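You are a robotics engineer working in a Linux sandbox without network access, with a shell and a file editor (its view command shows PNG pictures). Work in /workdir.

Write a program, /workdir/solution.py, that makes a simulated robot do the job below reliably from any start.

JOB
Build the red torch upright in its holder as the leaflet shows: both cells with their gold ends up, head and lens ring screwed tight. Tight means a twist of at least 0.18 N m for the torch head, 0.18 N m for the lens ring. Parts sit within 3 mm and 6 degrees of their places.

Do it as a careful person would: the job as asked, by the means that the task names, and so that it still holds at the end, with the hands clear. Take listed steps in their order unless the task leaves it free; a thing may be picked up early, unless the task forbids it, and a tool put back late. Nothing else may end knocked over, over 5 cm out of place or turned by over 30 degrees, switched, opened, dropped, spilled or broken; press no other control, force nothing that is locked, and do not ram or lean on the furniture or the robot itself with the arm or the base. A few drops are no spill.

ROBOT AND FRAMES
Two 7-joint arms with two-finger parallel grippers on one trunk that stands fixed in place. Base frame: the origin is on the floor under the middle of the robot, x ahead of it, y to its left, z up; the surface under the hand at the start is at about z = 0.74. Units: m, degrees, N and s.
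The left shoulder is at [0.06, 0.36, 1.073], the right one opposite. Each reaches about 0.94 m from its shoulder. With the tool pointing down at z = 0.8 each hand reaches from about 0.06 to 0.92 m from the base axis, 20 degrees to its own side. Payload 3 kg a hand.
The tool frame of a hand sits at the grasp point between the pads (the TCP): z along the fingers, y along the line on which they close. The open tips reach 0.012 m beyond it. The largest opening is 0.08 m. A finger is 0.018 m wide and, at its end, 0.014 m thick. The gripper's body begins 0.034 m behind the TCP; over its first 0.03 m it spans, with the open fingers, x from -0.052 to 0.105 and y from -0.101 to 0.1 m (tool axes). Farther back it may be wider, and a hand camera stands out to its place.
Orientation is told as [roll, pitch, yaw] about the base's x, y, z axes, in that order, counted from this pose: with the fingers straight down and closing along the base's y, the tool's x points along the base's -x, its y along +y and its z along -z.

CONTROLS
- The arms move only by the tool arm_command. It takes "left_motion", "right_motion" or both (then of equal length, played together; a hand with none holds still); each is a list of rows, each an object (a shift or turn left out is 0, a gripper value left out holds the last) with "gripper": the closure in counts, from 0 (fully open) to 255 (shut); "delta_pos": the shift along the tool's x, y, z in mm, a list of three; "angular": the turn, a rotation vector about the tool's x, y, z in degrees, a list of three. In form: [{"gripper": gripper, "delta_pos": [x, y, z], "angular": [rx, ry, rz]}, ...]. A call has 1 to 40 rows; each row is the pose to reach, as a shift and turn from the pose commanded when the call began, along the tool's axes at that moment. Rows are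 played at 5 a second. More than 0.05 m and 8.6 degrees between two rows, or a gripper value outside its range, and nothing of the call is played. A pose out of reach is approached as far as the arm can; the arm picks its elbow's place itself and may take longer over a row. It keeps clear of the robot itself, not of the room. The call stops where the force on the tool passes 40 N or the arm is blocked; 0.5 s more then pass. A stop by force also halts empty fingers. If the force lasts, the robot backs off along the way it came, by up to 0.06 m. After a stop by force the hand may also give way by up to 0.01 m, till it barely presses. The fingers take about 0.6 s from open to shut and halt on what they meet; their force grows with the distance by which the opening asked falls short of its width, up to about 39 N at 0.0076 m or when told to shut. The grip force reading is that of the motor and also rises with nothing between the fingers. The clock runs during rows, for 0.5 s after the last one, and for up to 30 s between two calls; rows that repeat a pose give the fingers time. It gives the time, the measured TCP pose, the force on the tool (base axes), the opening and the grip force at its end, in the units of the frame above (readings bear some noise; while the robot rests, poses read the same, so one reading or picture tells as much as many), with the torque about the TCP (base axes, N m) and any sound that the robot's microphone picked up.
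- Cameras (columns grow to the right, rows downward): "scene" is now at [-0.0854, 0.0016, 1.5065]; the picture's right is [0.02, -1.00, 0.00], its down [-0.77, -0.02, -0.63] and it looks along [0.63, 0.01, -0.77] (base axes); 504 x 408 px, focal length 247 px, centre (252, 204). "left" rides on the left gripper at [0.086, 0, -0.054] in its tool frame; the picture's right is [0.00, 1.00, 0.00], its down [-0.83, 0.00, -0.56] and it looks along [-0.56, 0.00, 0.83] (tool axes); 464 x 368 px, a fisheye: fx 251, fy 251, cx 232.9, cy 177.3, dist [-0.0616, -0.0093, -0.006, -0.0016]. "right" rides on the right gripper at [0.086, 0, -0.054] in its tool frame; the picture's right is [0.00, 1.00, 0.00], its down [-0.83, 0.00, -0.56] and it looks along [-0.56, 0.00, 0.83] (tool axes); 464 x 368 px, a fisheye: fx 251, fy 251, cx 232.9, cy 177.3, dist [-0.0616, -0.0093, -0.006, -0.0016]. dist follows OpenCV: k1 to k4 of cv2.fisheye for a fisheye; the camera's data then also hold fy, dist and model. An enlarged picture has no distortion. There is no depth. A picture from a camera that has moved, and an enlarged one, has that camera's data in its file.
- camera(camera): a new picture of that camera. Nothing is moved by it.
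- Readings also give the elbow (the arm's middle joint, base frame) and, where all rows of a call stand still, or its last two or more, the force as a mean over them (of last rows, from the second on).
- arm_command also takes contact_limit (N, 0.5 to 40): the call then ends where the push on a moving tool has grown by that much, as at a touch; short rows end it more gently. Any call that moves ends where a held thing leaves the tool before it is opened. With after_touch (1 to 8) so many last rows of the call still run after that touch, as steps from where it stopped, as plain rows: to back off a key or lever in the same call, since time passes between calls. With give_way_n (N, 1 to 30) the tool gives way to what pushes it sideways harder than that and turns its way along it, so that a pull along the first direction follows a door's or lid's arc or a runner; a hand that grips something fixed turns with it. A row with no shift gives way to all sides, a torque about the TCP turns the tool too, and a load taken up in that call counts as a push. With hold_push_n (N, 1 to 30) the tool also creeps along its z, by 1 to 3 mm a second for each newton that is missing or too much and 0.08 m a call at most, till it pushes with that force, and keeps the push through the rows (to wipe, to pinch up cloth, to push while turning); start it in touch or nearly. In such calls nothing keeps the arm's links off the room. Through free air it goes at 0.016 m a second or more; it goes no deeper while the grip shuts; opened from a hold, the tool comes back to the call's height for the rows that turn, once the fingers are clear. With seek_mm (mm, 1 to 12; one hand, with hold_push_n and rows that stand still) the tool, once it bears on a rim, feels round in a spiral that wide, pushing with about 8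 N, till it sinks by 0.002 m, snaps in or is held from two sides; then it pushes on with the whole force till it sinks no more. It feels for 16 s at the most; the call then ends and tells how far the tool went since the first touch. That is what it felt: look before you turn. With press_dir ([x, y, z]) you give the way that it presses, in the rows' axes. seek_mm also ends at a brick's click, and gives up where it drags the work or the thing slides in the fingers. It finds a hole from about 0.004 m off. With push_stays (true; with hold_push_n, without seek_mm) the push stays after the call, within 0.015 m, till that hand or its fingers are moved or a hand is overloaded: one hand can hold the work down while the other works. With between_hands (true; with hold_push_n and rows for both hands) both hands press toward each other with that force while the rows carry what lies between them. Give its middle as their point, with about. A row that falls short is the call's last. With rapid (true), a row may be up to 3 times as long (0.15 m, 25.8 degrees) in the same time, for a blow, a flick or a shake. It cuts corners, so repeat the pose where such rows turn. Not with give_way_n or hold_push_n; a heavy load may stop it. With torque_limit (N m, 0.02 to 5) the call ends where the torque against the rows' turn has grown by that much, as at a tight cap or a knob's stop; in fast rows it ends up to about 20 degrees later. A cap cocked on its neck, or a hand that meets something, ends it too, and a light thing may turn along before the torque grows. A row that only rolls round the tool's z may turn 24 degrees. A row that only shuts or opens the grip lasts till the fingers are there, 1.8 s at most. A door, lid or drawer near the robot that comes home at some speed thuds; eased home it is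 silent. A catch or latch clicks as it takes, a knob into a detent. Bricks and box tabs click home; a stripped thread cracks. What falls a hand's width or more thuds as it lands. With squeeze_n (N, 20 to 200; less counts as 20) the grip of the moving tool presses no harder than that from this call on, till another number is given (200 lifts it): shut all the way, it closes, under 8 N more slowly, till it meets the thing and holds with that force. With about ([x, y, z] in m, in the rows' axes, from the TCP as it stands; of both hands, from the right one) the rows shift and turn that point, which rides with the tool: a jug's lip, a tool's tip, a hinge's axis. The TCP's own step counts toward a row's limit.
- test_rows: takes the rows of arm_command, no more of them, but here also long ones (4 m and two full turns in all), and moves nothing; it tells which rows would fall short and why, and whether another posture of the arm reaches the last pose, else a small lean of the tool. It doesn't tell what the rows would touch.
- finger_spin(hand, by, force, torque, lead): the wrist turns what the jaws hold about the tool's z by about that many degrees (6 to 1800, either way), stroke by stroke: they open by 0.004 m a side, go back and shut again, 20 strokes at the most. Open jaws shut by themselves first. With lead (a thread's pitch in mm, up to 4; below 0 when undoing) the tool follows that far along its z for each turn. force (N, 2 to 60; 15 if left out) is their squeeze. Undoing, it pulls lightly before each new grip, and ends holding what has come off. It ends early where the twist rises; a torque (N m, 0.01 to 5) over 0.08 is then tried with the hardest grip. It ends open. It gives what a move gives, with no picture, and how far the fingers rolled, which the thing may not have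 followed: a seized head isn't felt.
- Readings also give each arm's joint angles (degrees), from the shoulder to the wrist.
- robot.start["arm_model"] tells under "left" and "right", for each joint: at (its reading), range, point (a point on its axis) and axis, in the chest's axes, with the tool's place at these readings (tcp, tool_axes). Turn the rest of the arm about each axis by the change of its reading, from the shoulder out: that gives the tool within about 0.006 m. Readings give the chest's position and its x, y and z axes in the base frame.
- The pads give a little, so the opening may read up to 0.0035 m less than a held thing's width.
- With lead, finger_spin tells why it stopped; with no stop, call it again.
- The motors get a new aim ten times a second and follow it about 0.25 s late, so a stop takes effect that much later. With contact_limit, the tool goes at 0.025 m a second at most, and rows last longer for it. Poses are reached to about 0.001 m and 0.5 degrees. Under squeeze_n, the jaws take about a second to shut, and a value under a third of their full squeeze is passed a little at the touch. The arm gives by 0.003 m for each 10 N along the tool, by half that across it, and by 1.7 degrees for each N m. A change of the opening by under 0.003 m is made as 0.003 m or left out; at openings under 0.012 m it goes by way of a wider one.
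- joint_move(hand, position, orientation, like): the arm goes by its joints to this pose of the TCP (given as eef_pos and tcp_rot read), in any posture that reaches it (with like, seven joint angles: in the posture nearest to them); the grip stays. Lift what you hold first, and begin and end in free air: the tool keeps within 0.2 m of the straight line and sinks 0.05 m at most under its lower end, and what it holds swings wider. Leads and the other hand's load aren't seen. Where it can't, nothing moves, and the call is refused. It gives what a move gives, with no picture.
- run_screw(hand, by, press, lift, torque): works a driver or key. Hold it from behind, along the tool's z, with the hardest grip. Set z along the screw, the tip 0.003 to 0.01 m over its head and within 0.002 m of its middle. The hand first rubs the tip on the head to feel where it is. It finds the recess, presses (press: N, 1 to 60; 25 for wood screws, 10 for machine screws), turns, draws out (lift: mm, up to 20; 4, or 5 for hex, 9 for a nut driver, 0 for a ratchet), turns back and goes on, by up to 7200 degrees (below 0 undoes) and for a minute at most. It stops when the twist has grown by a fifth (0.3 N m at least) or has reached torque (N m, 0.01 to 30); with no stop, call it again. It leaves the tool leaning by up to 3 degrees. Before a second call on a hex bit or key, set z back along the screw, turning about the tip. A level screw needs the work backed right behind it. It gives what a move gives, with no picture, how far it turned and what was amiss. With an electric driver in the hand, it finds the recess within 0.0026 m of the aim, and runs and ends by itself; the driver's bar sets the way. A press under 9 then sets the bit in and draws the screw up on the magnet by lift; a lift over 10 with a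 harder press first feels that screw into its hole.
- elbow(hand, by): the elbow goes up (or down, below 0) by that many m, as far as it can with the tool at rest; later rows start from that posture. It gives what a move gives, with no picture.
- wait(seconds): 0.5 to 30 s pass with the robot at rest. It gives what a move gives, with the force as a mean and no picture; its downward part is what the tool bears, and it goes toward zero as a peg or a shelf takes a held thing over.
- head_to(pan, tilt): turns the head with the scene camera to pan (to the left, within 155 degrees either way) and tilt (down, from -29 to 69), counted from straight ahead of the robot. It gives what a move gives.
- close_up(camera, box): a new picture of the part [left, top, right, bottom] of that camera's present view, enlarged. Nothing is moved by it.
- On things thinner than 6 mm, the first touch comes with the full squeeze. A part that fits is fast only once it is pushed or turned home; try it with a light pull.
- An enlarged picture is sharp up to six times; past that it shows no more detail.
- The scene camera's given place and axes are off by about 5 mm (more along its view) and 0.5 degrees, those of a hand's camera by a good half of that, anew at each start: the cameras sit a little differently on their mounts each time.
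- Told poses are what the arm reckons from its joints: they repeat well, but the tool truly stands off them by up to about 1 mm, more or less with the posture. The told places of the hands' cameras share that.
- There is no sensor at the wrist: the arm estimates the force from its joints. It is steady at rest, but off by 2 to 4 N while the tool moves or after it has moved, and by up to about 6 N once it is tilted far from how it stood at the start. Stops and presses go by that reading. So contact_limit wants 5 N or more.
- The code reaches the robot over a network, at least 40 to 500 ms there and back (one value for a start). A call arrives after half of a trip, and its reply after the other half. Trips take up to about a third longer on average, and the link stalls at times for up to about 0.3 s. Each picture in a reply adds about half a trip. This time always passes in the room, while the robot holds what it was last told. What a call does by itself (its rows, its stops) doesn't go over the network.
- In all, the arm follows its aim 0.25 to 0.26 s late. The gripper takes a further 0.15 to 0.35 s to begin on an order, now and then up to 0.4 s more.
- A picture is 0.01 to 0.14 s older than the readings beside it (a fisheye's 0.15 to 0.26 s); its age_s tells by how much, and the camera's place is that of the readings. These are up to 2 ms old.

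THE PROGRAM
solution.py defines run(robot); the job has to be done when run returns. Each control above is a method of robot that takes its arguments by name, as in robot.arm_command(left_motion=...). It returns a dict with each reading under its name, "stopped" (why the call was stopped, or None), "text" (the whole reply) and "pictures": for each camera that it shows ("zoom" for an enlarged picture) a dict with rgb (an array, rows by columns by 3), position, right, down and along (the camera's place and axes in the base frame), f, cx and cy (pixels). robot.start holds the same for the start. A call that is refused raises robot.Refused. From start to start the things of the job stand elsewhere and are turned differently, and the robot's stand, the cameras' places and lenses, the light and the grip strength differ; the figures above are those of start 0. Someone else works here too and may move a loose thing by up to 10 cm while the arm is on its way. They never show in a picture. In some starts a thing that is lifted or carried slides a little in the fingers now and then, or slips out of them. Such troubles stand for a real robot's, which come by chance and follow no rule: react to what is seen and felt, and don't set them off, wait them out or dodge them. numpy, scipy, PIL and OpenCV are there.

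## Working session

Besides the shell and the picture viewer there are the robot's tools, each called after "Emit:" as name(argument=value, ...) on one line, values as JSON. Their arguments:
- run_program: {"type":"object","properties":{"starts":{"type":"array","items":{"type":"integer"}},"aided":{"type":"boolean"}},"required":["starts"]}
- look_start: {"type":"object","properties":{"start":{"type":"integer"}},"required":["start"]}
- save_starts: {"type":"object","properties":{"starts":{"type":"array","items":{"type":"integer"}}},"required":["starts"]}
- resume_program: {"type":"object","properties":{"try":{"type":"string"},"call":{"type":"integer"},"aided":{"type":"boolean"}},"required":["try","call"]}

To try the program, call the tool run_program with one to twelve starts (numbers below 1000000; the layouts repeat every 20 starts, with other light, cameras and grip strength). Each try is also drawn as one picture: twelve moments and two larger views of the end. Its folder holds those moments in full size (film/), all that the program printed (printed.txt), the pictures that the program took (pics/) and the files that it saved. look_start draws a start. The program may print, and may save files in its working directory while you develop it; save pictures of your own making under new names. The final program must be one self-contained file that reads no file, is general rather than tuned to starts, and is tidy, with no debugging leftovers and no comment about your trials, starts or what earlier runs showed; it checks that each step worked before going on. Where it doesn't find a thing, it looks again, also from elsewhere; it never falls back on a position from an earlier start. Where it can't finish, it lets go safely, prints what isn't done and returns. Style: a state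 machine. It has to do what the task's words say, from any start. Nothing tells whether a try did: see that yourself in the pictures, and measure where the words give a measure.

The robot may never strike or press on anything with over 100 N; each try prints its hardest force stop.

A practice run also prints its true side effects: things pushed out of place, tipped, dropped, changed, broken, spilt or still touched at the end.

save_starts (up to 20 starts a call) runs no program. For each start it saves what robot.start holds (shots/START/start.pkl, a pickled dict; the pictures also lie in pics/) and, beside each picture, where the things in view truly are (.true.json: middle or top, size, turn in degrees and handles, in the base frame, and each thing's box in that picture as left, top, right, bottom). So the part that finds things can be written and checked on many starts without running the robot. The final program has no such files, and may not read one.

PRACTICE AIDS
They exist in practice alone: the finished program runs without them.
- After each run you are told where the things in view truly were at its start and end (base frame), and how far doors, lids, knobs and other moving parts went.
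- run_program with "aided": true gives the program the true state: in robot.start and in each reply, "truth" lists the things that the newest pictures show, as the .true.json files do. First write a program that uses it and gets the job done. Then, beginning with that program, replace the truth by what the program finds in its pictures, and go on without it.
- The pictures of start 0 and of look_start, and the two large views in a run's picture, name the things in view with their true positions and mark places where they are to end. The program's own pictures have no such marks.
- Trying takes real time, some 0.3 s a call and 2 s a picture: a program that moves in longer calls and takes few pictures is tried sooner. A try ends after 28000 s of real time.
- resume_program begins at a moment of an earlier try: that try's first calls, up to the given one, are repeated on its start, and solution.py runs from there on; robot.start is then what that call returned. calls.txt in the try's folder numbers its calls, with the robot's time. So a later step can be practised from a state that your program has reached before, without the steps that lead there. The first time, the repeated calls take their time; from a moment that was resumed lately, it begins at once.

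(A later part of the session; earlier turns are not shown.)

```bash
cd /workdir && cat src/c_arm.py src/d_room.py
```

```text
# ---------------------------------------------------------------------------------------------
# The arms
# ---------------------------------------------------------------------------------------------

FINGERS_DOWN = np.diag([-1.0, 1.0, -1.0])
FULL_GAP = 0.08
UPPER_ARM, FOREARM, FOREARM_CRANK = 0.3266, 0.3928, np.radians(12.1)
WRIST_BEHIND, WRIST_ASIDE = 0.2068, 0.088
CAMERA_TILT = np.radians(34.25)
CAMERA = Pose(np.array([0.086, 0.0, -0.054]), turn([0, -CAMERA_TILT, 0]) @ about_z(90))


@dataclass
class Stance:
    """A tool pose whose fingers close along a level line. The yaw is not wrapped, since the wrist has ends."""
    at: np.ndarray
    yaw: float = 0.0
    tilt: float = 0.0

    @property
    def pose(self):
        return Pose(np.array(self.at), about_z(self.yaw) @ turn([0, np.radians(self.tilt), 0]) @ FINGERS_DOWN)

    def shifted(self, shift):
        return Stance(self.at + shift, self.yaw, self.tilt)

    def at_height(self, z):
        return Stance(np.r_[self.at[:2], z], self.yaw, self.tilt)

    def above_table(self):
        """How far the hand keeps above the table, beyond a margin for the fingers and a larger one for the body."""
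        return self.at[2] - TABLE_Z - hand_depth(round(self.tilt))

    def toward(self, other, step=0.045, turn_step=8.0):
        """Evenly spaced stances up to and with the other one."""
        way, yaw, tilt = other.at - self.at, other.yaw - self.yaw, other.tilt - self.tilt
        count = int(max(np.linalg.norm(way) / step, np.hypot(yaw, tilt) / turn_step)) + 1
        return [Stance(self.at + way * s, self.yaw + yaw * s, self.tilt + tilt * s)
                for s in np.arange(1, count + 1) / count]


class Arm:
    """One arm with its gripper and camera. Its places are those in which its camera's pictures agree."""

    def __init__(self, robot, hand):
        self.robot, self.hand = robot, hand
        self.side = 1 if hand == 'left' else -1
        self.reply = robot.start
        self.shoulder = np.array(robot.start['chest position']) + robot.start['arm_model'][hand]['point'][0]
        self.offset = np.zeros(3)
        self.mount = np.zeros(6)
        self.table_colour = None
        self.holder = None
        self.settled = True
        self.lens = robot.start['pictures'][hand]

    def reading(self, name):
        return self.reply[f'{self.hand}_{name}']

    @property
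    def gap(self):
        return self.reading('finger_gap')

    @property
    def tool(self):
        turned = Rotation.from_euler('xyz', self.reading('tcp_rot'), degrees=True).as_matrix()
        return Pose(self.reading('eef_pos') + self.offset, turned @ FINGERS_DOWN)

    @property
    def stance(self):
        tool = self.tool
        yaw = bearing(tool.axes[:, 1]) - 90
        by_wrist = bearing(tool.at - self.shoulder) + self.side * self.reading('joint angles')[6]
        fingers = about_z(-yaw) @ tool.axis
        return Stance(tool.at, by_wrist + wrap(yaw - by_wrist), np.degrees(np.arctan2(-fingers[0], -fingers[2])))

    def forearm(self, stance):
        """The forearm's frame in this stance: at the wrist, z toward the elbow, y toward the robot's middle."""
        tool, back = stance.pose, unit(self.shoulder + 0.4 * UP - stance.at)
        for _ in range(3):
            wrist = tool.along(-WRIST_BEHIND) + WRIST_ASIDE * square_to(back, tool.axis)
            way = self.shoulder - wrist
            span = np.linalg.norm(way)
            cosine = (span ** 2 + FOREARM ** 2 - UPPER_ARM ** 2) / (2 * span * FOREARM)
            bend = np.arccos(min(cosine, 1)) + FOREARM_CRANK
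            back = np.cos(bend) * way / span + np.sin(bend) * square_to(UP, way / span)
        inboard = self.side * unit(np.cross(back, tool.axis))
        return Pose(wrist, np.c_[np.cross(inboard, back), inboard, back])

    def spare_reach(self, stance):
        """How much farther the arm could stretch, or cross the middle, in this stance; below 0 if it can't take it."""
        tool, forearm = stance.pose, self.forearm(stance)
        yaw = self.side * (stance.yaw - bearing(stance.at - self.shoulder))
        swing = wrap(self.side * bearing(forearm.axis @ tool.axes) - yaw)
        straight = -forearm.axis @ tool.axis > np.cos(np.radians(14))
        if straight or abs(swing) > 80 or not -190 < yaw + swing < 100:
            return -1.0
        across = min(self.side * tool.at[1] + 0.19, self.side * forearm.at[1] + 0.11)
        return min(0.695 - np.linalg.norm(forearm.at - self.shoulder), across)

    def within_reach(self, stance):
        """The stance, drawn toward the shoulder as far as needed."""
        for _ in range(30):
            if -1 < self.spare_reach(stance) < 0.01:
                stance = stance.shifted(0.01 * unit((self.shoulder - stance.at) * [1, 1, 0]))
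        return stance

    def rows(self, path):
        inverse = self.tool.inverse()
        steps = [inverse * stance.pose for stance in path]
        return [{'delta_pos': (step.at / MM).tolist(),
                 'angular': Rotation.from_matrix(step.axes).as_rotvec(degrees=True).tolist()} for step in steps]

    def command(self, rows, **options):
        self.reply, self.settled = self.robot.arm_command(**{f'{self.hand}_motion': rows}, **options), False
        return self.reply['stopped']

    def follow(self, path, gap=None, **options):
        """Plays a list of closely spaced stances; gives the reason if it was stopped."""
        while path:
            yaw = self.stance.yaw
            count = next((i for i, s in enumerate(path) if i == 40 or abs(s.yaw - yaw) > 160), len(path))
            rows, path = self.rows(path[:count]), path[count:]
            if gap is not None:
                rows[0]['gripper'] = counts(gap)
            if self.command(rows, **options):
                return self.reply['stopped']
        return None

    def move(self, goal, step=0.045, **options):
        return self.follow(self.stance.toward(goal, step), **options)

    def grip(self, gap, **options):
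        return self.command([{'gripper': counts(gap)}], **options)

    def view(self, picture):
        view = View(picture, self.mount)
        self.offset = (view.told * CAMERA.inverse()).at - self.reading('eef_pos')
        view.tool = self.tool
        body = [box((0.02, 0.024), (y, y + 0.02), (-0.08, -0.034)) for y in np.arange(0, 0.11, 0.02)]
        for block in finger_blocks(self.gap) + body:
            for sign in (-1, 1):
                view.hidden |= view.outline(view.tool(block * [1, sign, 1]), 3)
        if self.table_colour is None:
            self.table_colour = view.table_colour()
        view.balance(self.table_colour)
        return view

    def settle(self):
        """Lets the arm come to rest, since a picture is older than the readings beside it."""
        if not self.settled:
            self.reply, self.settled = self.robot.wait(seconds=0.5), True

    def look(self):
        self.settle()
        return self.view(self.robot.camera(camera=self.hand)['pictures'][self.hand])

    def zoom(self, points, margin):
        """An enlarged picture that takes in the points with that margin around them."""
        self.settle()
        wide = View(self.lens)
        wide.told = self.tool * CAMERA
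        wide.remount(self.mount)
        points = np.atleast_2d(points)
        pixels = wide.project(points)
        spread = (wide.focal[0] * margin / np.linalg.norm(points - wide.eye, axis=1))[:, None]
        low, high = (pixels - spread).min(0), (pixels + spread).max(0)
        half = np.clip((high - low).max() / 2, 30, 170)
        middle = np.clip((low + high) / 2, half, wide.size - half)
        reply = self.robot.close_up(camera=self.hand, box=[int(v) for v in (*(middle - half), *(middle + half))])
        return self.view(reply['pictures']['zoom'])


def counts(gap):
    return int(round(255 * np.clip(1 - gap / FULL_GAP, 0, 1)))


def box(xs, ys, zs, spacing=np.inf):
    """A lattice of points that fills a box; its corners alone if no spacing is given."""
    lines = [np.linspace(low, high, 2 + int((high - low) / spacing)) for low, high in (xs, ys, zs)]
    return np.stack(np.meshgrid(*lines), axis=-1).reshape(-1, 3)


def finger_blocks(gap, spacing=np.inf):
    """The pad and the shank of the finger on the tool's +y side."""
    inner = gap / 2
    return [box((-0.010, 0.010), (inner, inner + 0.014), (-0.008, 0.012), spacing),
            box((-0.011, 0.011), (inner + 0.006, inner + 0.021), (-0.018, -0.006), spacing),
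            box((-0.012, 0.012), (inner + 0.010, inner + 0.028), (-0.034, -0.016), spacing)]


# ---------------------------------------------------------------------------------------------
# Keeping clear
# ---------------------------------------------------------------------------------------------

LEVELS = 86
CEILING = TABLE_Z + 0.34
CROSSING = TABLE_Z + 0.24
LOAD_HEIGHT = 0.07
MARGIN = 0.018
KIT_HEIGHT = 0.09
LEAFLET_HEIGHT = 0.275


def grid_index(points):
    index = np.rint((np.asarray(points)[..., :2] - GRID[0, 0, :2]) / CELL_SIZE).astype(int)
    return tuple(np.moveaxis(np.clip(index, 0, np.array(GRID.shape[:2]) - 1), -1, 0))


def chart(views, things):
    """Heights of all that is neither table nor one of the things.

    What reaches to the back of the table is taken to rise like a leaflet; left of the table is the wall.
    """
    free, covered, blocked = np.zeros((3, *GRID.shape[:2]), bool)
    for view in views:
        pixels = view.project(GRID)
        shown, table = view.shows(pixels), view.sample(view.bare_table(), pixels)
        outlines = sum(view.outline(thing.hull, 3) for thing in things)
        explained = view.sample(outlines, pixels) > 0
        free |= shown & table
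        covered |= shown & explained
        blocked |= shown & ~table & ~explained
    for thing in things:
        spread = 0.085 if thing.shape is HOLDER else thing.shape.radius + 8 * MM
        free |= np.linalg.norm((GRID - thing.middle)[..., :2], axis=-1) < spread
    free = (free | covered & ~blocked).astype(np.uint8)
    free = cv2.morphologyEx(free, cv2.MORPH_CLOSE, np.ones((3, 3)))
    _, labels, stats, _ = cv2.connectedComponentsWithStats(cv2.morphologyEx(free, cv2.MORPH_OPEN, np.ones((5, 5))))
    free = labels == 1 + stats[1:, cv2.CC_STAT_AREA].argmax()
    _, labels = cv2.connectedComponents((~free).astype(np.uint8))
    rows = np.arange(len(free))[:, None]
    last_free = np.maximum.accumulate(np.where(free, rows, -1), axis=0)
    rise = np.isin(labels, labels[-1]) * np.minimum(2.6 * (rows - last_free) * CELL_SIZE, LEAFLET_HEIGHT - KIT_HEIGHT)
    heights = np.select([clear_plastic(views), free, last_free < 0], [KIT_HEIGHT, 0, -TABLE_Z], KIT_HEIGHT + rise)
    heights[:, np.flatnonzero(free.any(axis=0))[-1]:] = np.inf
    return heights


def clear_plastic(views):
    """Mask of the place of the lantern's globe, which shows only by the blue cast that it gives the table."""
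    total, count = np.zeros((2, *GRID.shape[:2]))
    for view in views:
        cast, table = view.blue_cast()
        for height in (0.01, 0.03, 0.05, 0.07):
            pixels = view.project(GRID + height * UP)
            weight = view.shows(pixels) * view.sample(table, pixels)
            total += weight * view.sample(cast, pixels)
            count += weight
    mean = (cv2.GaussianBlur(total, (0, 0), 3) / (cv2.GaussianBlur(count, (0, 0), 3) + 2))[grid_index(WORK_AREA)]
    return (mean.max() > 0.009) & (np.linalg.norm(GRID - WORK_AREA[mean.argmax()], axis=-1) < 0.042)


class Room:
    """The clearance at any point, from a chart of heights and the things that stand among them."""

    def __init__(self, heights, things):
        heights = heights.copy()
        blocks = [thing.hull for thing in things if thing.shape is not HOLDER]
        for holder in (thing for thing in things if thing.shape is HOLDER):
            blocks += [holder.hull[holder.hull[:, 2] > TABLE_Z + 0.02], holder.pose(HOLDER_PLATE)]
        for points in blocks:
            cells = np.rint((points[:, 1::-1] - GRID[0, 0, 1::-1]) / CELL_SIZE * 8).astype(np.int32)
            mask = cv2.fillConvexPoly(np.zeros(heights.shape, np.uint8), cv2.convexHull(cells), 1, shift=3)
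            heights = np.maximum(heights, mask * (points[:, 2].max() - TABLE_Z))
        self.space = np.empty((LEVELS, *heights.shape), np.float32)
        below = np.inf
        for level in range(LEVELS):
            open_here = (heights <= level * CELL_SIZE).astype(np.uint8)
            beside = np.maximum(cv2.distanceTransform(open_here, cv2.DIST_L2, 5) - 0.5, 0) * CELL_SIZE
            self.space[level] = below = np.minimum(beside, below + CELL_SIZE)

    def clearance(self, points):
        levels = np.clip((points[:, 2] - TABLE_Z) // CELL_SIZE, 0, LEVELS - 1).astype(int)
        return float(self.space[(levels, *grid_index(points))].min())

    def around(self, arm, stance, gap, load=None):
        """The least clearance of the hand, the forearm and a load that is given as points in the tool's frame."""
        tool, forearm = stance.pose, arm.forearm(stance)(FOREARM_BODY)
        if stance.above_table() < 0 or forearm[:, 2].min() < TABLE_Z:
            return 0.0
        points = [tool(hand_points(round(gap, 3))), forearm] + ([] if load is None else [tool(load)])
        return self.clearance(np.vstack(points))

    def route(self, arm, start, goal, gap, load=None):
        """Stances that lead to the goal over all that is in the way, like a string drawn tight.

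        The hand rises before it crosses, and a load passes over any small part, since those may have been moved.
        """
        line = [start] + start.toward(goal, 0.03)
        heights = np.maximum([stance.at[2] for stance in line], min(goal.at[2], CROSSING))
        for i, stance in enumerate(line):
            underside = np.inf if load is None else stance.at_height(heights[i]).pose(load)[:, 2].min()
            heights[i] += max(0, TABLE_Z + LOAD_HEIGHT - underside)
            while heights[i] < CEILING and self.around(arm, stance.at_height(heights[i]), gap, load) < MARGIN:
                heights[i] += 5 * MM
        for _ in range(len(line) ** 2):
            heights[1:-1] = np.maximum(heights[1:-1], (heights[:-2] + heights[2:]) / 2)
        line = [stance.at_height(z) for stance, z in zip(line, heights)]
        path = start.toward(line[0], 0.02) + line[:1] if heights[0] > start.at[2] else []
        for here, there in zip(line, line[1:]):
            path += here.toward(there)
        return path + (line[-1:] + line[-1].toward(goal, 0.02) if heights[-1] > goal.at[2] + 1e-6 else [])


HOLDER_PLATE = box((-0.05, 0.04), (-0.068, 0.068), (0, 0.010))
BALL = unit(box((-1, 1), (-1, 1), (-1, 1), 0.6))
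FOREARM_BODY = np.vstack([[0, y, z] + 0.056 * BALL for y, z in ((0, 0), (0.08, 0), (0.08, 0.06), (0.075, 0.12),
                                                                (0.05, 0.18), (0.01, 0.24), (0, 0.30))])
HAND_BODY = np.vstack([box((-0.022, 0.022), (-0.102, 0.102), (-0.10, -0.034), 0.012),
                       box((-0.052, -0.028), (-0.018, 0.018), (-0.08, -0.04), 0.012),
                       box((0.075, 0.113), (-0.016, 0.016), (-0.082, -0.044), 0.012),
                       box((0.022, 0.075), (-0.016, 0.016), (-0.10, -0.06), 0.012),
                       box((-0.04, 0.04), (-0.10, 0.10), (-0.145, -0.105), 0.02),
                       box((-0.046, 0.046), (-0.046, 0.046), (-0.27, -0.105), 0.025)])


@lru_cache(maxsize=None)
def hand_points(gap):
    finger = np.vstack(finger_blocks(gap, 0.007))
    return np.vstack([HAND_BODY, finger, finger * [1, -1, 1]])


@lru_cache(maxsize=None)
def hand_depth(tilt):
    """The least height of the grasp point above the table at this tilt."""
    tool = Stance(np.zeros(3), 0, tilt).pose
    return max(1.5 * MM - tool(hand_points(0))[:, 2].min(), 6 * MM - tool(HAND_BODY)[:, 2].min())
```

```bash
cd /workdir && sed -n 1,300p src/e_job.py
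```

```text
# ---------------------------------------------------------------------------------------------
# The job
# ---------------------------------------------------------------------------------------------

TRIES_PER_STEP = 14
SQUEEZE = 30
TOUCH = 7
LOST = 'left the tool'
NUDGES = [(0, 0, 0), (1, 0, 2), (-1, 0, -2), (0, 1, -2), (0, -1, 2), (0, 0, 0)]     # mm, mm, degrees


class State(Enum):
    SURVEY = auto()
    CALIBRATE = auto()
    SEARCH = auto()
    PLAN = auto()
    APPROACH = auto()
    GRASP = auto()
    SET_DOWN = auto()
    CARRY = auto()
    INSERT = auto()
    SCREW = auto()
    CHECK = auto()
    FINISH = auto()
    GIVE_UP = auto()
    END = auto()


class Job:
    """The state machine. Each state is the method of its name and gives the next state."""

    def __init__(self, robot):
        self.robot = robot
        self.arms = [Arm(robot, 'left'), Arm(robot, 'right')]
        self.views = []             # (arm, wide view) from the survey
        self.holder = None
        self.chart = None
        self.loose = []             # the parts that are known to be on the table
        self.index = 0              # the step in hand
        self.tries = 0
        self.part = None
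        self.goal = None            # where the hand is to take the part
        self.held = None            # the part in the tool's frame
        self.last_fit = None        # the same as the camera last saw it, with the usual share of fitting edges
        self.done = False           # the hand felt the step go through
        self.trouble = ''

    def run(self, state=State.SURVEY):
        while state is not State.END:
            try:
                state = getattr(self, state.name.lower())()
            except self.robot.Refused as refusal:
                self.trouble = f'the robot refused a call: {refusal}'
                state = State.END if state is State.GIVE_UP else State.GIVE_UP

    # -- What is known ------------------------------------------------------------------------

    @property
    def step(self):
        return STEPS[self.index]

    @property
    def shape(self):
        return self.step.shape

    @property
    def opening(self):
        return self.shape.width(self.shape.waist) + 0.0125

    def built(self):
        holder = self.arm.holder or self.holder
        return [Thing(HOLDER, holder)] + [Thing(step.shape, Pose(holder.along(step.home))) for step in STEPS[:self.index]]

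    def room(self, without=None):
        return Room(self.chart, self.built() + [thing for thing in self.loose if thing is not without])

    def missing(self):
        """The shapes that are still to be built in and whose places are not known."""
        shapes = [step.shape for step in STEPS[self.index:]]
        for thing in self.loose:
            shapes.remove(thing.shape)
        return shapes

    def is_new(self, thing):
        return thing.shape in self.missing() and not any(map(thing.overlaps, self.built()[:1] + self.loose))

    def holds(self):
        widths = [self.shape.width(height) for height in (self.shape.waist, self.shape.heel)]
        return np.abs(np.subtract(widths, self.arm.gap)).min() < 4 * MM and LOST not in (self.arm.reply['stopped'] or '')

    def may_try_again(self):
        self.tries += 1
        self.trouble = f'the {self.shape.name} could not be put in its place'
        return self.tries <= TRIES_PER_STEP

    def advance(self, index):
        self.index, self.tries, self.part = index, 0, None
        return State.PLAN if index < len(STEPS) else State.FINISH

    def lost(self):
        """Notes where the part left the hand. Over the torch it may have fallen into its place."""
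        self.part, self.held = Thing(self.shape, self.arm.tool * self.held), None
        self.arm.grip(self.opening)
        over_torch = np.linalg.norm((self.part.middle - self.holder.at)[:2]) < 0.02
        return State.CHECK if over_torch else State.SEARCH

    # -- Looking ------------------------------------------------------------------------------

    def candidates(self, views, spots, least, fallen=False):
        """What may be a missing part, the likeliest first. Those that are taken meanwhile rule out others."""
        finds = [(fit, Thing(shape, pose)) for shape in dict.fromkeys(self.missing())
                 for fit, pose in search(views, shape, spots, shape.rests if fallen else [0]) if fit > least]
        tried = {}
        for fit, thing in sorted(finds, key=score, reverse=True):
            others = tried.setdefault(thing.shape, [])
            if self.is_new(thing) and not any(map(thing.overlaps, others)):
                others.append(thing)
                yield thing

    def survey_zoom(self, thing):
        """An enlarged picture from the hand whose latest wide view shows the thing best."""
        arm, _ = max(self.views[-2:], key=lambda pair: match(pair[1:], thing.shape, thing.middle[None], UP[None])[0])
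        return arm.zoom(thing.hull, 0.02)

    def find_holder(self, views):
        for _, guess in search(views, HOLDER, WORK_AREA)[:4]:
            share, pose = fit_holder(self.survey_zoom(Thing(HOLDER, guess)), guess)
            note(f'<holder {share:.2f}>')
            if share > 0.4:
                return Pose(np.r_[pose.at[:2], TABLE_Z], about_z(bearing(pose.axes[:, 0])))
        return None

    def look_around(self, spots, fallen=False):
        """Strikes off the parts that are gone from their places, and looks closely at what may be a missing one."""
        arm, wide = self.arm, self.arm.look()
        self.loose = [thing for thing in self.loose if not wide.lacks(thing)]
        if not self.missing():
            return
        room = self.room()
        open_table = cv2.dilate((self.chart == 0).astype(np.uint8), np.ones((7, 7))) > 0
        in_sight = (thing for thing in self.candidates([wide], spots[open_table[grid_index(spots)]], 0.28, fallen)
                    if room.clearance(along_line(thing.middle + 0.01 * UP, wide.eye, 4 * MM)[0]) > 0)
        for thing in islice(in_sight, 6):
            view = arm.zoom(thing.hull, 0.022)
            share, thing.pose = identify(view, thing) if fallen else fit_on_table(view, thing.shape, thing.pose, 12 * MM)
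            note(f'<{thing.shape.name} {thing.middle.round(3)} {thing.pose.lean} {share:.2f}>')
            if share > 0.5 and self.is_new(thing):
                self.loose.append(thing)

    def follow_slide(self):
        """Looks at the held part and allows for any slide since the grasp."""
        arm, (usual, before) = self.arm, self.last_fit
        share, now = fit_in_hand(arm.zoom((arm.tool * self.held)(self.shape.hull()), 0.012), self.shape, before)
        note(f'slide {((now.at - before.at) * 1e3).round(1)} {np.degrees(now.axis - before.axis).round(1)} {share:.2f}')
        if share > 0.6 * usual:
            self.held = now * before.inverse() * self.held
            self.last_fit = usual, now

    # -- Moving about -------------------------------------------------------------------------

    def travel(self, goal, gap=None):
        arm = self.arm
        load = None if self.held is None else self.held(self.shape.hull())
        return arm.follow(self.room().route(arm, arm.stance, goal, max(arm.gap, gap or 0), load), gap)

    def use(self, arm):
        """Makes this the working arm, with the other one out of its way."""
        for other in self.arms:
            if other is not arm:
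                self.park(other)
        self.arm = arm

    def park(self, arm):
        """Holds the hand out at its own side. Drawn in closer, the elbow would swing toward the wall."""
        rest = Stance(np.array([0.6, 0.34 * arm.side, 1.08]))
        if np.linalg.norm(arm.stance.at - rest.at) > 0.03:
            self.arm = arm
            self.travel(rest)

    def put_down(self):
        """Sets the held part on the table and lifts the hand off it; tells whether it stayed in the hand so long."""
        arm, goal = self.arm, self.best_setting()
        note(f'to {goal.at.round(3)} yaw {goal.yaw:.0f} tilt {goal.tilt:.0f} lean {(goal.pose * self.held).lean}')
        self.travel(goal.shifted(0.015 * UP))
        if self.holds():
            arm.move(goal.shifted(-MM * UP), 0.004, contact_limit=TOUCH)
        if not self.holds():
            return False
        self.part, self.held = Thing(self.shape, self.shape.settled(arm.tool * self.held)), None
        self.loose.append(self.part)
        arm.grip(self.opening)
        arm.move(arm.stance.shifted(0.06 * UP), 0.02)
        return True

    # -- Choosing stances ---------------------------------------------------------------------

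    def grasping(self, part, yaw, tilt):
        """The stance that takes the part across its diameter, as near to that yaw as its rest allows."""
        if part.upright:
            return Stance(part.pose.along(self.step.grip), yaw, tilt)
        if part.lying:
            yaw += wrap(bearing(part.pose.axis) - yaw, 180)
        stance = Stance(part.pose.along(part.shape.waist if part.lying else part.shape.heel), yaw, tilt)
        stance = stance.shifted(-3 * MM * stance.pose.axis)
        return stance.shifted(np.clip(0.5 * MM - stance.above_table(), 0, max(2 * MM, TABLE_Z + 0.018 - stance.at[2])) * UP)

    def hover(self, part, stance):
        return stance.at_height(max(part.hull[:, 2].max() + 0.04, TABLE_Z + 0.08))

    def grasp_options(self, arm, part):
        """The cost and stance of each way in which the arm can take the part and go on with it."""
        room, with_part, beside_torch = self.room(part), self.room(), Room(self.chart, set(self.loose) - {part})
        ahead, onward = bearing(part.middle - arm.shoulder), {}
        stances = [self.grasping(part, ahead + arm.side * yaw, tilt)
                   for yaw in range(-180, 91, 90 if part.lying else 10) for tilt in range(-40, 41, 10)]
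        for stance in stances:
            spare = min(arm.spare_reach(stance), arm.spare_reach(self.hover(part, stance)))
            clearance = room.around(arm, stance, self.opening) if spare > 0 else 0
            if clearance < MM or with_part.clearance(stance.pose(HAND_BODY)) == 0:
                continue
            held = stance.pose.inverse() * part.pose
            grasp = stance.tilt, part.lying and held.axis[0] > 0
            if grasp not in onward:
                onward[grasp] = self.placings(arm, held, beside_torch) if part.upright else self.turnings(held)
            if not onward[grasp]:
                continue
            if part.upright:
                cost = min(cost + abs(stance.yaw - yaw) / 600 for cost, yaw in onward[grasp])
                cost += (0.1 + abs(stance.tilt) / 60) * (stance.tilt != 0) * (2 if self.step.thread else 1)
            else:
                cost = 1 + onward[grasp][0][0] + abs(stance.tilt) / 150 + abs(stance.yaw - ahead) / 900
            yield cost + risk(clearance, spare), stance

    def placing(self, arm, held, height, yaw):
        """The stance that holds the part upright on the torch's axis with its underside at that height."""
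        stance = Stance(np.zeros(3), yaw, np.degrees(np.arctan2(held.axis[0], -held.axis[2])))
        return stance.shifted(arm.holder.along(height) - stance.pose(held.at))

    def keyed_yaw(self, arm, held, yaw):
        """The yaw nearest to the given one at which the held part fits the holder."""
        if self.shape is not BARREL:
            return yaw
        flat = (self.placing(arm, held, 0, yaw).pose * held).axes[:, 0]
        return yaw + wrap(bearing(arm.holder.axes[:, 0]) - bearing(flat), 60)

    def placings(self, arm, held, room):
        """The cost and yaw of each way to bring the held part to the torch."""
        step, options = self.step, []
        ahead = bearing(arm.holder.at - arm.shoulder)
        for yaw in {round(self.keyed_yaw(arm, held, ahead + arm.side * a), 3) for a in range(-180, 91, 15)}:
            low, high = (self.placing(arm, held, h, yaw) for h in (max(step.seat, step.mouth - 0.03), step.mouth + 0.02))
            spare = min(arm.spare_reach(low), arm.spare_reach(high))
            clearance = room.around(arm, low, self.opening) if spare > 0 else 0
            if clearance > 4 * MM:
                options.append((risk(clearance, spare) + abs(yaw - ahead) / 900, yaw))
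        return options

    def turnings(self, held):
        """The cost and a stance for each tilt at which the held part can be set on the table, the best first.

        The best one leaves it nearest to upright, with the least to fall when the fingers open.
        """
        shape, options = self.shape, []
        for tilt in range(-44, 91, 2):
            tool = Stance(np.zeros(3), 0, tilt).pose
            stance = Stance((TABLE_Z - (tool * held)(shape.hull())[:, 2].min()) * UP, 0, tilt)
            if stance.above_table() > MM:
                lean = (tool * held).lean
                fall = shape.rise[lean] - shape.rise[shape.settles(lean)]
                options.append((shape.settles(min(lean + 10, 180)) / 20 + fall / (10 * MM) + abs(tilt) / 150, stance))
        return sorted(options, key=score)

    def best_setting(self):
        """The best stance in which to set the held part down on open table; failing that, where it was taken."""
        arm, room, start = self.arm, self.room(), self.arm.stance
        spots = GRID[::8, ::8].reshape(-1, 3)
        free = np.minimum(cv2.distanceTransform((self.chart == 0).astype(np.uint8), cv2.DIST_L2, 5) * CELL_SIZE,
                          room.space[0])[grid_index(spots)]
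        costs = 6 * np.exp(-free / 0.03) + np.linalg.norm((spots - start.at)[:, :2], axis=1)
        costs += 4 * np.maximum(np.linalg.norm((spots - arm.shoulder)[:, :2], axis=1) - 0.6, 0)
        turnings = self.turnings(self.held)
        options = []
        for (turn_cost, turning), spot, yaw in product(turnings[:2] + turnings[3::5], np.argsort(costs)[:30],
                                                       range(-180, 91, 30)):
            if options and turn_cost + costs[spot] > min(options, key=score)[0]:
                continue
            ahead = bearing(spots[spot] - arm.shoulder)
            stance = Stance(np.zeros(3), ahead + arm.side * yaw, turning.tilt)
            part = Thing(self.shape, self.shape.settled(stance.pose * self.held))
            stance = stance.shifted(spots[spot] - part.middle).at_height(turning.at[2])
            spare = min(arm.spare_reach(stance), arm.spare_reach(stance.shifted(0.08 * UP)))
            clearance = room.around(arm, stance, self.opening, self.held(self.shape.hull())) if spare > 0 else 0
            way = (between.shifted(0.08 * UP) for between in start.toward(stance, 0.1, 25))
            if clearance > 0.012 and all(arm.spare_reach(between) > -0.01 for between in way):
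                askew = abs(wrap(bearing(-part.pose.axis) - ahead)) / 150 if part.lying else 0
                options.append((turn_cost + costs[spot] + risk(clearance / 2, spare) + askew
                                + abs(stance.yaw - start.yaw) / 900, stance))
```

```bash
cd /workdir && sed -n 301,560p src/e_job.py; cat dev/build.py; cat dev/x_log.py; cat dev/dv.py; cat dev/ev.py; cat dev/ed.py
```

```text
        return min(options, key=score, default=(0, self.goal))[1]

    # -- States -------------------------------------------------------------------------------

    def survey(self):
        """Looks over the table with both hands, from one place after another, until all is found."""
        self.views = [(arm, arm.view(self.robot.start['pictures'][arm.hand])) for arm in self.arms]
        for x, y, tilt in ((0.64, 0.20, 12), (0.54, 0.24, 0), (0.70, 0.26, 5)):
            paths = []
            for arm in self.arms:
                start = arm.stance
                raised = start.at_height(max(start.at[2], 1.06))
                paths.append(start.toward(raised)
                             + raised.toward(Stance(np.array([x, y * arm.side, 1.10]), -90 * arm.side, tilt)))
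            count = max(map(len, paths)) + 2
            reply = self.robot.arm_command(**{f'{arm.hand}_motion': arm.rows((path + path[-1:] * count)[:count])
                                              for arm, path in zip(self.arms, paths)})
            for arm in self.arms:
                arm.reply = reply
                self.views.append((arm, arm.look()))
            views = [view for _, view in self.views]
            self.holder = self.holder or self.find_holder(views)
            if self.holder is None:
                continue
            for thing in islice(self.candidates(views, WORK_AREA, 0.35), 14):
                share, pose = fit_on_table(self.survey_zoom(thing), thing.shape, thing.pose, 12 * MM)
                note(f'{thing.shape.name[:4]} {share:.2f}')
                if share > 0.45:
                    self.loose.append(Thing(thing.shape, pose))
            if not self.missing():
                break
        if self.holder is None:
            self.trouble = 'the holder was not found'
            return State.GIVE_UP
        for thing in self.candidates(views, WORK_AREA, 0.45):
            self.loose.append(thing)
        self.chart = chart(views, self.built() + self.loose)
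        return State.CALIBRATE

    def calibrate(self):
        """Learns from views of the empty holder how each camera sits, and where the holder is for its arm."""
        barrels = [thing for thing in self.loose if thing.shape is BARREL] or self.built()
        for arm in sorted(self.arms, key=lambda arm: -np.linalg.norm(arm.shoulder - barrels[0].middle)):
            self.use(arm)
            room, views = self.room(), []
            ahead = bearing(self.holder.at - arm.shoulder)
            for height, yaw in ((0.3, -80), (0.11, -80), (0.11, -10), (0.11, 60), (0.25, 30), (0.14, -40), (0.14, -130)):
                stance = arm.within_reach(Stance(self.holder.along(height), ahead + arm.side * yaw))
                while room.around(arm, stance, FULL_GAP) < MARGIN + 5 * MM and stance.at[2] < CEILING:
                    stance = stance.shifted(0.01 * UP)
                self.travel(stance)
                views.append(arm.zoom(self.holder.along(0.02), 0.065))
                result = calibrate(views, self.holder) if len(views) > 3 else None
                if result and result[2] < 0.8:
                    arm.mount, arm.holder = result[:2]
                    note(f'res {result[2]:.2f} views {len(views)}')
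                    break
            else:
                self.trouble = f'the {arm.hand} camera could not be matched to the holder'
                return State.GIVE_UP
        for arm, view in self.views:
            view.remount(arm.mount)
        views = [view for _, view in self.views]
        self.holder = self.arm.holder
        for thing in self.loose:
            for _, pose in search(views, thing.shape, thing.pose.at + plane(AHEAD, LEFT, 10 * MM, 2 * MM))[:1]:
                thing.pose = pose
        self.chart = chart(views, self.built() + self.loose)
        return State.PLAN

    def search(self):
        """Looks for the part of this step again, from one place after another, however it may have come to rest."""
        last = self.part.middle if self.part else self.holder.at
        around = [self.holder.at + [x, y, 0] for y in (0.25, -0.22) for x in (-0.1, 0.08)]
        for place in [last] + sorted(around, key=lambda place: np.linalg.norm(place - last)) + [self.holder.at]:
            arm = self.arm if self.arm.side * place[1] > -0.12 else next(a for a in self.arms if a is not self.arm)
            self.use(arm)
            yaw = np.clip(arm.side * arm.stance.yaw, -120, 40) * arm.side
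            self.travel(arm.within_reach(Stance(np.array([max(place[0], 0.55), place[1], 1.03]), yaw, 10)), FULL_GAP)
            self.loose, self.part = [thing for thing in self.loose if thing is not self.part], None
            self.look_around(WORK_AREA, fallen=True)
            if self.shape not in self.missing():
                break
        if any(thing.shape is self.shape for thing in self.loose):
            return State.PLAN
        self.trouble = f'the {self.shape.name} was not found'
        return State.GIVE_UP

    def plan(self):
        """Chooses the part, the arm and the grasp that leave the most room at both ends of the way."""
        if not self.may_try_again():
            return State.GIVE_UP
        parts = [thing for thing in self.loose if thing.shape is self.shape]
        if not parts:
            return State.SEARCH
        options = [(cost + 0.15 * (arm is not self.arm) + 0.3 * np.linalg.norm(part.middle - arm.shoulder), arm, part, goal)
                   for part in parts for arm in self.arms for cost, goal in self.grasp_options(arm, part)]
        if not options:
            self.trouble = f'there is no room to take the {self.shape.name}'
            return State.GIVE_UP
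        _, arm, self.part, self.goal = min(options, key=score)
        self.use(arm)
        return State.APPROACH

    def approach(self):
        """Goes above the part and measures where it is now."""
        arm, part = self.arm, self.part
        self.travel(self.hover(part, self.goal), self.opening)
        before, expected = set(self.loose), part.pose
        self.look_around(WORK_AREA[np.linalg.norm(WORK_AREA - part.middle, axis=1) < 0.2])
        if set(self.loose) != before:
            return State.PLAN
        undisturbed = part.upright and self.tries == 1
        view = arm.zoom(part.hull, 0.014 if undisturbed else 0.02)
        share, pose = fit_on_table(view, part.shape, expected, 20 * MM) if undisturbed else identify(view, part)
        note(f'share {share:.2f} moved {np.linalg.norm(pose.at - expected.at) * 1e3:.1f} lean {pose.lean}')
        if share < 0.45:
            return State.SEARCH
        part.pose = pose
        self.goal = self.grasping(part, self.goal.yaw, self.goal.tilt)
        as_planned = pose.axis @ expected.axis > 0.95 and arm.spare_reach(self.goal) > -5 * MM
        return State.GRASP if as_planned and self.room(part).around(arm, self.goal, self.opening) > 0 else State.PLAN

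    def grasp(self):
        """Goes down round the part, takes it and measures how it sits between the fingers."""
        arm, part = self.arm, self.part
        above = self.hover(part, self.goal)
        lined_up = above.shifted(-0.012 * UP)
        if not arm.follow(arm.stance.toward(lined_up, 0.005) + lined_up.toward(self.goal, 0.005), contact_limit=TOUCH):
            arm.grip(0, squeeze_n=SQUEEZE)
            if self.holds():
                view = arm.zoom(part.hull, 0.008)
                held = view.tool.inverse() * part.pose
                self.held = Pose(held.at * [1, 0, 1], turn(np.cross(held.axis, held.axis * [1, 0, 1])) @ held.axes)
                share, pose = fit_on_table(view, part.shape, view.tool * self.held, 2 * MM)
                if share > 0.3:
                    self.held = view.tool.inverse() * pose
                self.last_fit = fit_in_hand(view, part.shape, self.held)
                self.loose = [thing for thing in self.loose if thing is not part]
                return State.CARRY if part.upright else State.SET_DOWN
            arm.grip(self.opening)
        arm.move(arm.stance.at_height(above.at[2]), 0.02)
        return State.SEARCH

    def set_down(self):
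        """Turns a fallen part toward upright, or lays a part down to take it afresh."""
        return State.PLAN if self.put_down() else self.lost()

    def carry(self):
        """Brings the part above the torch."""
        arm = self.arm
        options = self.placings(arm, self.held, Room(self.chart, self.loose))
        if not options:
            return State.SET_DOWN
        _, yaw = min((cost + abs(yaw - arm.stance.yaw) / 600, yaw) for cost, yaw in options)
        self.travel(self.placing(arm, self.held, self.step.mouth + 0.025, yaw))
        return State.INSERT if self.holds() else self.lost()

    def insert(self):
        """Lowers the part into its place until it is felt or found to be there; where it catches, tries close by."""
        arm, step, yaw = self.arm, self.step, self.arm.stance.yaw
        for dx, dy, twist in NUDGES:
            self.follow_slide()
            yaw = self.keyed_yaw(arm, self.held, yaw)
            depth = step.seat
            if step.sunk:
                tips = self.placing(arm, self.held, 0, yaw).pose(finger_blocks(0)[0])[:, 2].min() - TABLE_Z
                depth = max(depth, step.mouth + 1.5 * MM - tips)
            entry, end = (self.placing(arm, self.held, height, yaw + twist).shifted(np.array([dx, dy, 0]) * MM)
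                          for height in (step.mouth + 6 * MM, depth if depth > step.seat else depth - 3 * MM))
            arm.follow(arm.stance.toward(entry, 0.005) + entry.toward(end, 0.004), contact_limit=TOUCH)
            if not self.holds():
                return self.lost()
            if (arm.tool * self.held).at[2] - TABLE_Z < depth + 2.5 * MM:
                note(f'z {((arm.tool * self.held).at[2] - TABLE_Z) * 1e3:.1f}')
                self.held = None
                if step.thread:
                    return State.SCREW
                arm.grip(self.opening)
                self.done = True
                return State.CHECK
            arm.move(self.placing(arm, self.held, step.mouth + 0.015, yaw), 0.01)
            if not self.holds():
                return self.lost()
        return State.SET_DOWN

    def screw(self):
        """Turns the seated part until it is tight, with the hand in line with the torch."""
        arm, height = self.arm, self.step.seat + self.step.grip
        off = (arm.tool.at - arm.holder.along(height)) * [1, 1, 0.25]
        if abs(arm.stance.tilt) > 1.5 or np.linalg.norm(off) > 1.2 * MM:
            arm.grip(self.opening)
            arm.move(arm.stance.at_height(TABLE_Z + height + 0.045), 0.02)
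            stances = {a: Stance(a.holder.along(height), bearing(a.holder.at - a.shoulder)) for a in self.arms}
            arm = max(stances, key=lambda a: min(a.spare_reach(stances[a]), 0.02) + 0.005 * (a is self.arm))
            self.use(arm)
            self.travel(stances[arm].shifted(0.045 * UP), self.opening)
            arm.move(stances[arm], 0.005, contact_limit=TOUCH)
        for _ in range(3):
            arm.reply = self.robot.finger_spin(hand=arm.hand, by=1300, torque=TIGHT_TWIST, lead=PITCH_MM)
            self.done = 'rose to the torque' in arm.reply['text']
            if self.done:
                break
        return State.CHECK

    def check(self):
        """Lifts the hand off and looks whether the part sits where it should."""
        arm, step = self.arm, self.step
        outer = STEPS[0] if step.shape is CELL else step
        expected = Pose(arm.holder.along(outer.home))
        top = expected.along(outer.shape.height)
        arm.move(arm.stance.at_height(max(top[2] + 0.045, arm.tool.at[2])), 0.02)
        view = arm.zoom(top - 0.005 * UP, 0.04)
        share, pose = fit_in_torch(view, outer, expected)
        off = pose.along(outer.shape.height) - top
        note(f'share {share:.2f} off {(off * 1e3).round(1)} tilt {np.degrees(pose.axis[:2]).round(1)}')
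        done, self.done = self.done, False
        in_line = share > 0.45 and np.hypot(*off[:2]) < 3 * MM and pose.lean < 5
        if step.shape is CELL:
            upper_end = view.project(arm.holder.along(STEPS[2].home + CELL.height) + plane(AHEAD, LEFT, 3 * MM))
            if view.sample(view.image, upper_end).max(axis=1).mean() > 0.8:
                return self.advance(3)
            return self.advance(2) if done and self.index == 1 else State.SEARCH
        if in_line and abs(off[2]) < 2.5 * MM and (done or not step.thread):
            return self.advance(self.index + 1)
        if not self.may_try_again():
            return State.GIVE_UP
        if in_line and step.thread and off[2] < step.thread + 2.5 * MM:
            return State.SCREW
        if share > 0.6:
            self.part = Thing(step.shape, pose)
            self.goal = Stance(pose.along(step.grip), arm.stance.yaw)
            return State.GRASP
        return State.SEARCH

    def finish(self):
        self.park(self.arm)
        print('The torch is built.')
        return State.END

    def give_up(self):
        """Tells what is left, sets down what the hand holds and takes the hand away."""
        print(f'Not done: {self.trouble}. Left to do: ' + ', '.join(step.shape.name for step in STEPS[self.index:]))
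        if self.held is not None and not self.put_down():
            self.lost()
        if self.chart is not None:
            self.park(self.arm)
        return State.END


def risk(clearance, spare_reach):
    """A cost that grows steeply as the room round the hand or the reach of the arm runs out."""
    return 3 * np.exp(-clearance / (6 * MM)) + 0.6 * np.exp(-spare_reach / (15 * MM))


def run(robot):
    Job(robot).run()
import glob,sys
src=''.join(open(f).read() for f in sorted(glob.glob('/workdir/src/[a-z]_*.py')))
tail=open('/workdir/dev/x_log.py').read()
open('/workdir/dev/core.py','w').write(src+tail)
a=sys.argv[1:]
if a==['final']:
    open('/workdir/solution.py','w').write(''.join(l for l in src.splitlines(True) if not l.lstrip().startswith('note(')))
elif a and a[0]=='resume':
    open('/workdir/solution.py','w').write(src+tail.replace('RESUME=None',f'RESUME={(a[1],int(a[2]),*a[3:])!r}'))
elif a:
    open('/workdir/solution.py','w').write(src+tail+''.join(open(f'/workdir/dev/{t}.py').read() for t in a if t!='x_log'))


import pickle,sys,os,io,json
np.set_printoptions(precision=4,suppress=True,linewidth=200)
LOG=[];REC=[];SNAP=[];CTX={'state':'','job':None,'truth':None,'out':None}
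RESUME=None
def _say(*a):
    print(*a,file=CTX['out'] or sys.stdout,flush=True)
class _P(pickle.Pickler):
    def persistent_id(s,o):
        if isinstance(o,Shape): return next(k for k,v in globals().items() if v is o)
        if isinstance(o,Spy): return 'ROBOT'
        if isinstance(o,type) and o.__name__ in globals() and globals()[o.__name__] is o: return o.__name__
def _dump(o):
    b=io.BytesIO(); _P(b).dump(o); return b.getvalue()
def _load(b,robot):
    class U(pickle.Unpickler):
        def persistent_load(s,k): return robot if k=='ROBOT' else globals()[k]
    return U(io.BytesIO(b)).load()
class Spy:
    def __init__(s,r): s.r=r; s.start=r.start; s.Refused=r.Refused; s.t=r.start.get('time',0); s.n=0
    def __getattr__(s,name):
        f=getattr(s.r,name)
        def g(**kw):
            r=f(**kw); s.n+=1; s.t=r.get('time',s.t); CTX['truth']=r.get('truth'); REC.append((s.n,name,kw,r))
            ex=[l for l in r['text'].split('\n') if not l.startswith(('left_','right_','chest','head pan','time:','left joints','right joints','stops so far'))]
            if name not in('camera','close_up','test_rows') and ex:
                t=' | '.join(ex).replace('the force on the tool changed by as much as was asked','TOUCH').replace("; the commanded pose now lies on the row's line, as far along as the tool got",'')
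                h=CTX['job'].arm.hand
                _say(f"   [{s.n} {s.t:.0f}s {name}] {t[:300]} p{r[h+'_eef_pos']} F{r[h+'_ft_force']}")
            return r
        return g
def _save():
    if CTX['out']: pickle.dump(dict(log=LOG,rec=REC,snap=SNAP,start=CTX['job'].robot.start),open('log.pkl','wb'))
def _hook():
    oldview=Arm.view
    def view(self,picture):
        v=oldview(self,picture); j=CTX['job']
        LOG.append(dict(hand=self.hand,pic=picture,reply={k:x for k,x in self.reply.items() if k not in('pictures','arm_model','truth','text')},
            truth=CTX['truth'],state=CTX['state'],index=j.index,mount=self.mount,colour=self.table_colour,n=j.robot.n,hidden=np.packbits(v.hidden),
            holder=self.holder and (self.holder.at,self.holder.axes),held=j.held and (j.held.at,j.held.axes),
            part=j.part and (j.part.pose.at,j.part.pose.axes)))
        return v
    Arm.view=view
    oldstock=Job.look_around
    def take_stock(self,*a,**k):
        before=list(self.loose); r=oldstock(self,*a,**k)
        f=lambda ts:[f'{t.shape.name} {t.middle.round(3)}' for t in ts]
        if set(before)!=set(self.loose) and before: _say('   stock -',f(t for t in before if t not in self.loose),'+',f(t for t in self.loose if t not in before))
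        return r
    Job.look_around=take_stock
    for st in State:
        if st is State.END: continue
        def mk(st,old):
            def f(self):
                CTX['state']=st.name
                if CTX['out'] and st.name not in('SURVEY','CALIBRATE'): SNAP.append((self.robot.n,st.name,_dump({k:v for k,v in vars(self).items() if k!='views'})))
                nxt=old(self); a=self.arm; x=''
                if st is State.CALIBRATE: x=' '.join(f'{b.hand[0]} {(b.mount[:3]*1e3).round(1)} {b.holder and b.holder.at}' for b in self.arms)+f' missing {[s.name for s in self.missing()]}'
                if st is State.PLAN and nxt is State.APPROACH: x=f'{self.step.shape.name} {a.hand} at {self.goal.at} yaw {self.goal.yaw:.0f} tilt {self.goal.tilt:.0f} clear {self.room(self.part).around(a,self.goal,self.opening)*1e3:.0f} spare {a.spare_reach(self.goal)*1e3:.0f}'
                if st is State.GRASP and self.held is not None: x=f'gap {a.gap} held {(self.held.at*1e3).round(1)} ax {np.degrees(self.held.axis[:2]).round(1)} share {self.last_fit[0]:.2f}'
                x+=CTX.pop('note','')
                if x or nxt.name not in('GRASP','INSERT','CHECK','PLAN') or (st,nxt)==(State.APPROACH,State.PLAN): _say(f'{self.robot.n} {self.robot.t:.0f}s {st.name}->{nxt.name} {x}')
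                return nxt
            return f
        setattr(Job,st.name.lower(),mk(st,getattr(Job,st.name.lower())))
_hook()
def note(*a): CTX['note']=CTX.get('note','')+' '+' '.join(map(str,a))
def restore(robot,data,n,state=None):
    k=next(i for i,s in enumerate(data['snap']) if s[0]==n and state in(None,s[1]))
    spy=Spy(robot); spy.start=data['start']; spy.n=n
    j=Job(spy); CTX['job']=j; vars(j).update(_load(data['snap'][k][2],spy))
    return j,State[data['snap'][k][1]]
def run(robot):
    CTX['out']=open('dbg.txt','w')
    if RESUME:
        j,state=restore(robot,pickle.load(open(f'/workdir/runs/{RESUME[0]}/log.pkl','rb')),*RESUME[1:])
    else:
        j,state=Job(Spy(robot)),State.SURVEY; CTX['job']=j
    try: j.run(state)
    finally: _save()
import sys; sys.path.insert(0,'/workdir/dev')
from core import *
import core,pickle,time,glob,json
from mont import mont
np.set_printoptions(precision=4,suppress=True,linewidth=200)
def show(v,edges=None,pose=None,reach=3,s=2,text=''):
    im=cv2.resize(np.clip(v.image*130,0,255).astype(np.uint8)[...,::-1],None,fx=s,fy=s,interpolation=cv2.INTER_CUBIC)
    im[cv2.resize(cv2.Canny(v.hidden*255,50,100),None,fx=s,fy=s,interpolation=cv2.INTER_NEAREST)>0]=(255,128,0)
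    if edges is not None:
        q,n,ok=find_edges(v,edges,pose,reach)
        for p,qq,o in zip(v.project(pose(edges.points)),q,ok):
            cv2.circle(im,tuple(int(x) for x in np.clip((p+.5)*s*4,-1e5,1e5)),6,(0,255,0) if o else (255,0,255),-1,cv2.LINE_AA,2)
    cv2.putText(im,text,(6,26),0,0.9,(0,255,255),2)
    return im
class Diverged(Exception): pass
class Replay:
    class Refused(Exception): pass
    def __init__(s,data,n=0): s.start=data['start']; s.rec=[r for r in data['rec'] if r[0]>n]
    def __getattr__(s,name):
        def g(**kw):
            if not s.rec or s.rec[0][1]!=name: raise Diverged(f'{name} {str(kw)[:100]} vs {s.rec and s.rec[0][:2]}')
            return s.rec.pop(0)[3]
        return g
def load(run):
    return pickle.load(open(glob.glob(f'/workdir/runs/{run}*/log.pkl')[0],'rb'))
def at(data,n,state=None):
    return restore(Replay(data,n),data,n,state)
def fresh(data):
    j=Job(Spy(Replay(data))); core.CTX['job']=j; return j
def vw(l):
    v=View(l['pic'],l['mount']); v.balance(l['colour']); r=l['reply']; h=l['hand']
    v.hidden=np.unpackbits(l['hidden'])[:v.hidden.size].reshape(v.hidden.shape)
    v.tool=Pose((v.told*CAMERA.inverse()).at,Rotation.from_euler('xyz',r[h+'_tcp_rot'],degrees=True).as_matrix()@FINGERS_DOWN)
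    return v
"""Notable events of a batch: python3 dev/ev.py 018"""
import sys,glob,re
for f in sorted(glob.glob(f'/workdir/runs/{sys.argv[1]}*/dbg.txt'),key=lambda f:int(re.search(r'start(\d+)',f)[1])):
    if len(sys.argv)>2 and re.search(r'start(\d+)',f)[1] not in sys.argv[2:]: continue
    print('==',f.split('/')[-2]); part=''
    for l in open(f):
        l=l.rstrip()
        m=re.search(r'PLAN->APPROACH (.*?) (left|right)',l)
        if m:
            part=m[1]; 
            if int(re.search(r'clear (-?\d+)',l)[1])<10 or 'tilt 0 ' not in l: print('  ',l[:150])
            continue
        if re.search(r'SURVEY->CAL|CALIBRATE->PLAN.*missing \[\]|APPROACH->GRASP|GRASP->CARRY|CHECK->(PLAN|FINISH)|FINISH->END|INSERT->|GIVE_UP->END|PLAN->SEARCH',l):
            m=re.findall(r'slide \[(.*?)\] \[(.*?)\]',l)
            if any(max(abs(float(x)) for x in (a+' '+b).split())>1.2 for a,b in m) or len(m)>1 or 'INSERT->SE' in l or 'INSERT->G' in l: print('  ',part,l[:230])
            continue
        if 'finger_spin]' in l and not re.search('heard|leant|crack|cocked',l): continue
        if 'TOUCH p' in l and 'heard' not in l and 'leant' not in l: continue
        print('  ',part,re.sub(r'; the commanded pose is now the measured one| F\[.*','',l.strip())[:200])
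A,B,C,D,J=['/workdir/src/'+f for f in('a_model.py','b_vision.py','c_arm.py','d_room.py','e_job.py')]
def sub(f,a,b):
    s=open(f).read(); assert s.count(a)==1,(f,a,s.count(a)); open(f,'w').write(s.replace(a,b))
def between(f,a,b,new):
    s=open(f).read(); assert s.count(a)==1,(f,a,s.count(a)); i=s.index(a); j=s.index(b,i) if b else len(s); open(f,'w').write(s[:i]+new+s[j:])
```

```bash
cd /workdir && cat dev/t_hex2.py; ls dev; nproc; free -g | head -2
```

```text
import sys; sys.path.insert(0,'/workdir/dev')
from dv import *
from t_fit import true
S=pickle.load(open('dev/hex.pkl','rb')); R={}
for l in S:
    if l['state']=='INSERT': continue
    v=vw(l); p=Pose(*l['part']); t=true(l,BARREL,p.at)
    s,q=fit_on_table(v,BARREL,p,.02 if l['state']=='APPROACH' else .002)
    R.setdefault(l['state'],[]).append([wrap(bearing(q.axes[:,0])-t['yaw']-30,60),s,np.degrees(np.arccos(q.axis[2])),(q.at[2]-.74)*1e3])
for k in R: print(k,'\n',np.array(R[k]).T.round(1))
base.py
build.py
cal0.py
col0.py
core.py
dv.py
ed.py
ev.py
exp1.py
fallen.pkl
hex.pkl
m8.pkl
mont.py
prof.py
t_arm.py
t_c7.py
t_det.py
t_drop.py
t_fit.py
t_h.py
t_held.py
t_hex.py
t_hex2.py
t_id.py
t_post.py
t_rest.py
t_wide.py
tools.py
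vis0.py
x_drop.py
x_log.py
x_survey.py
2
               total        used        free      shared  buff/cache   available
Mem:               3           0           3           0           0           3
```

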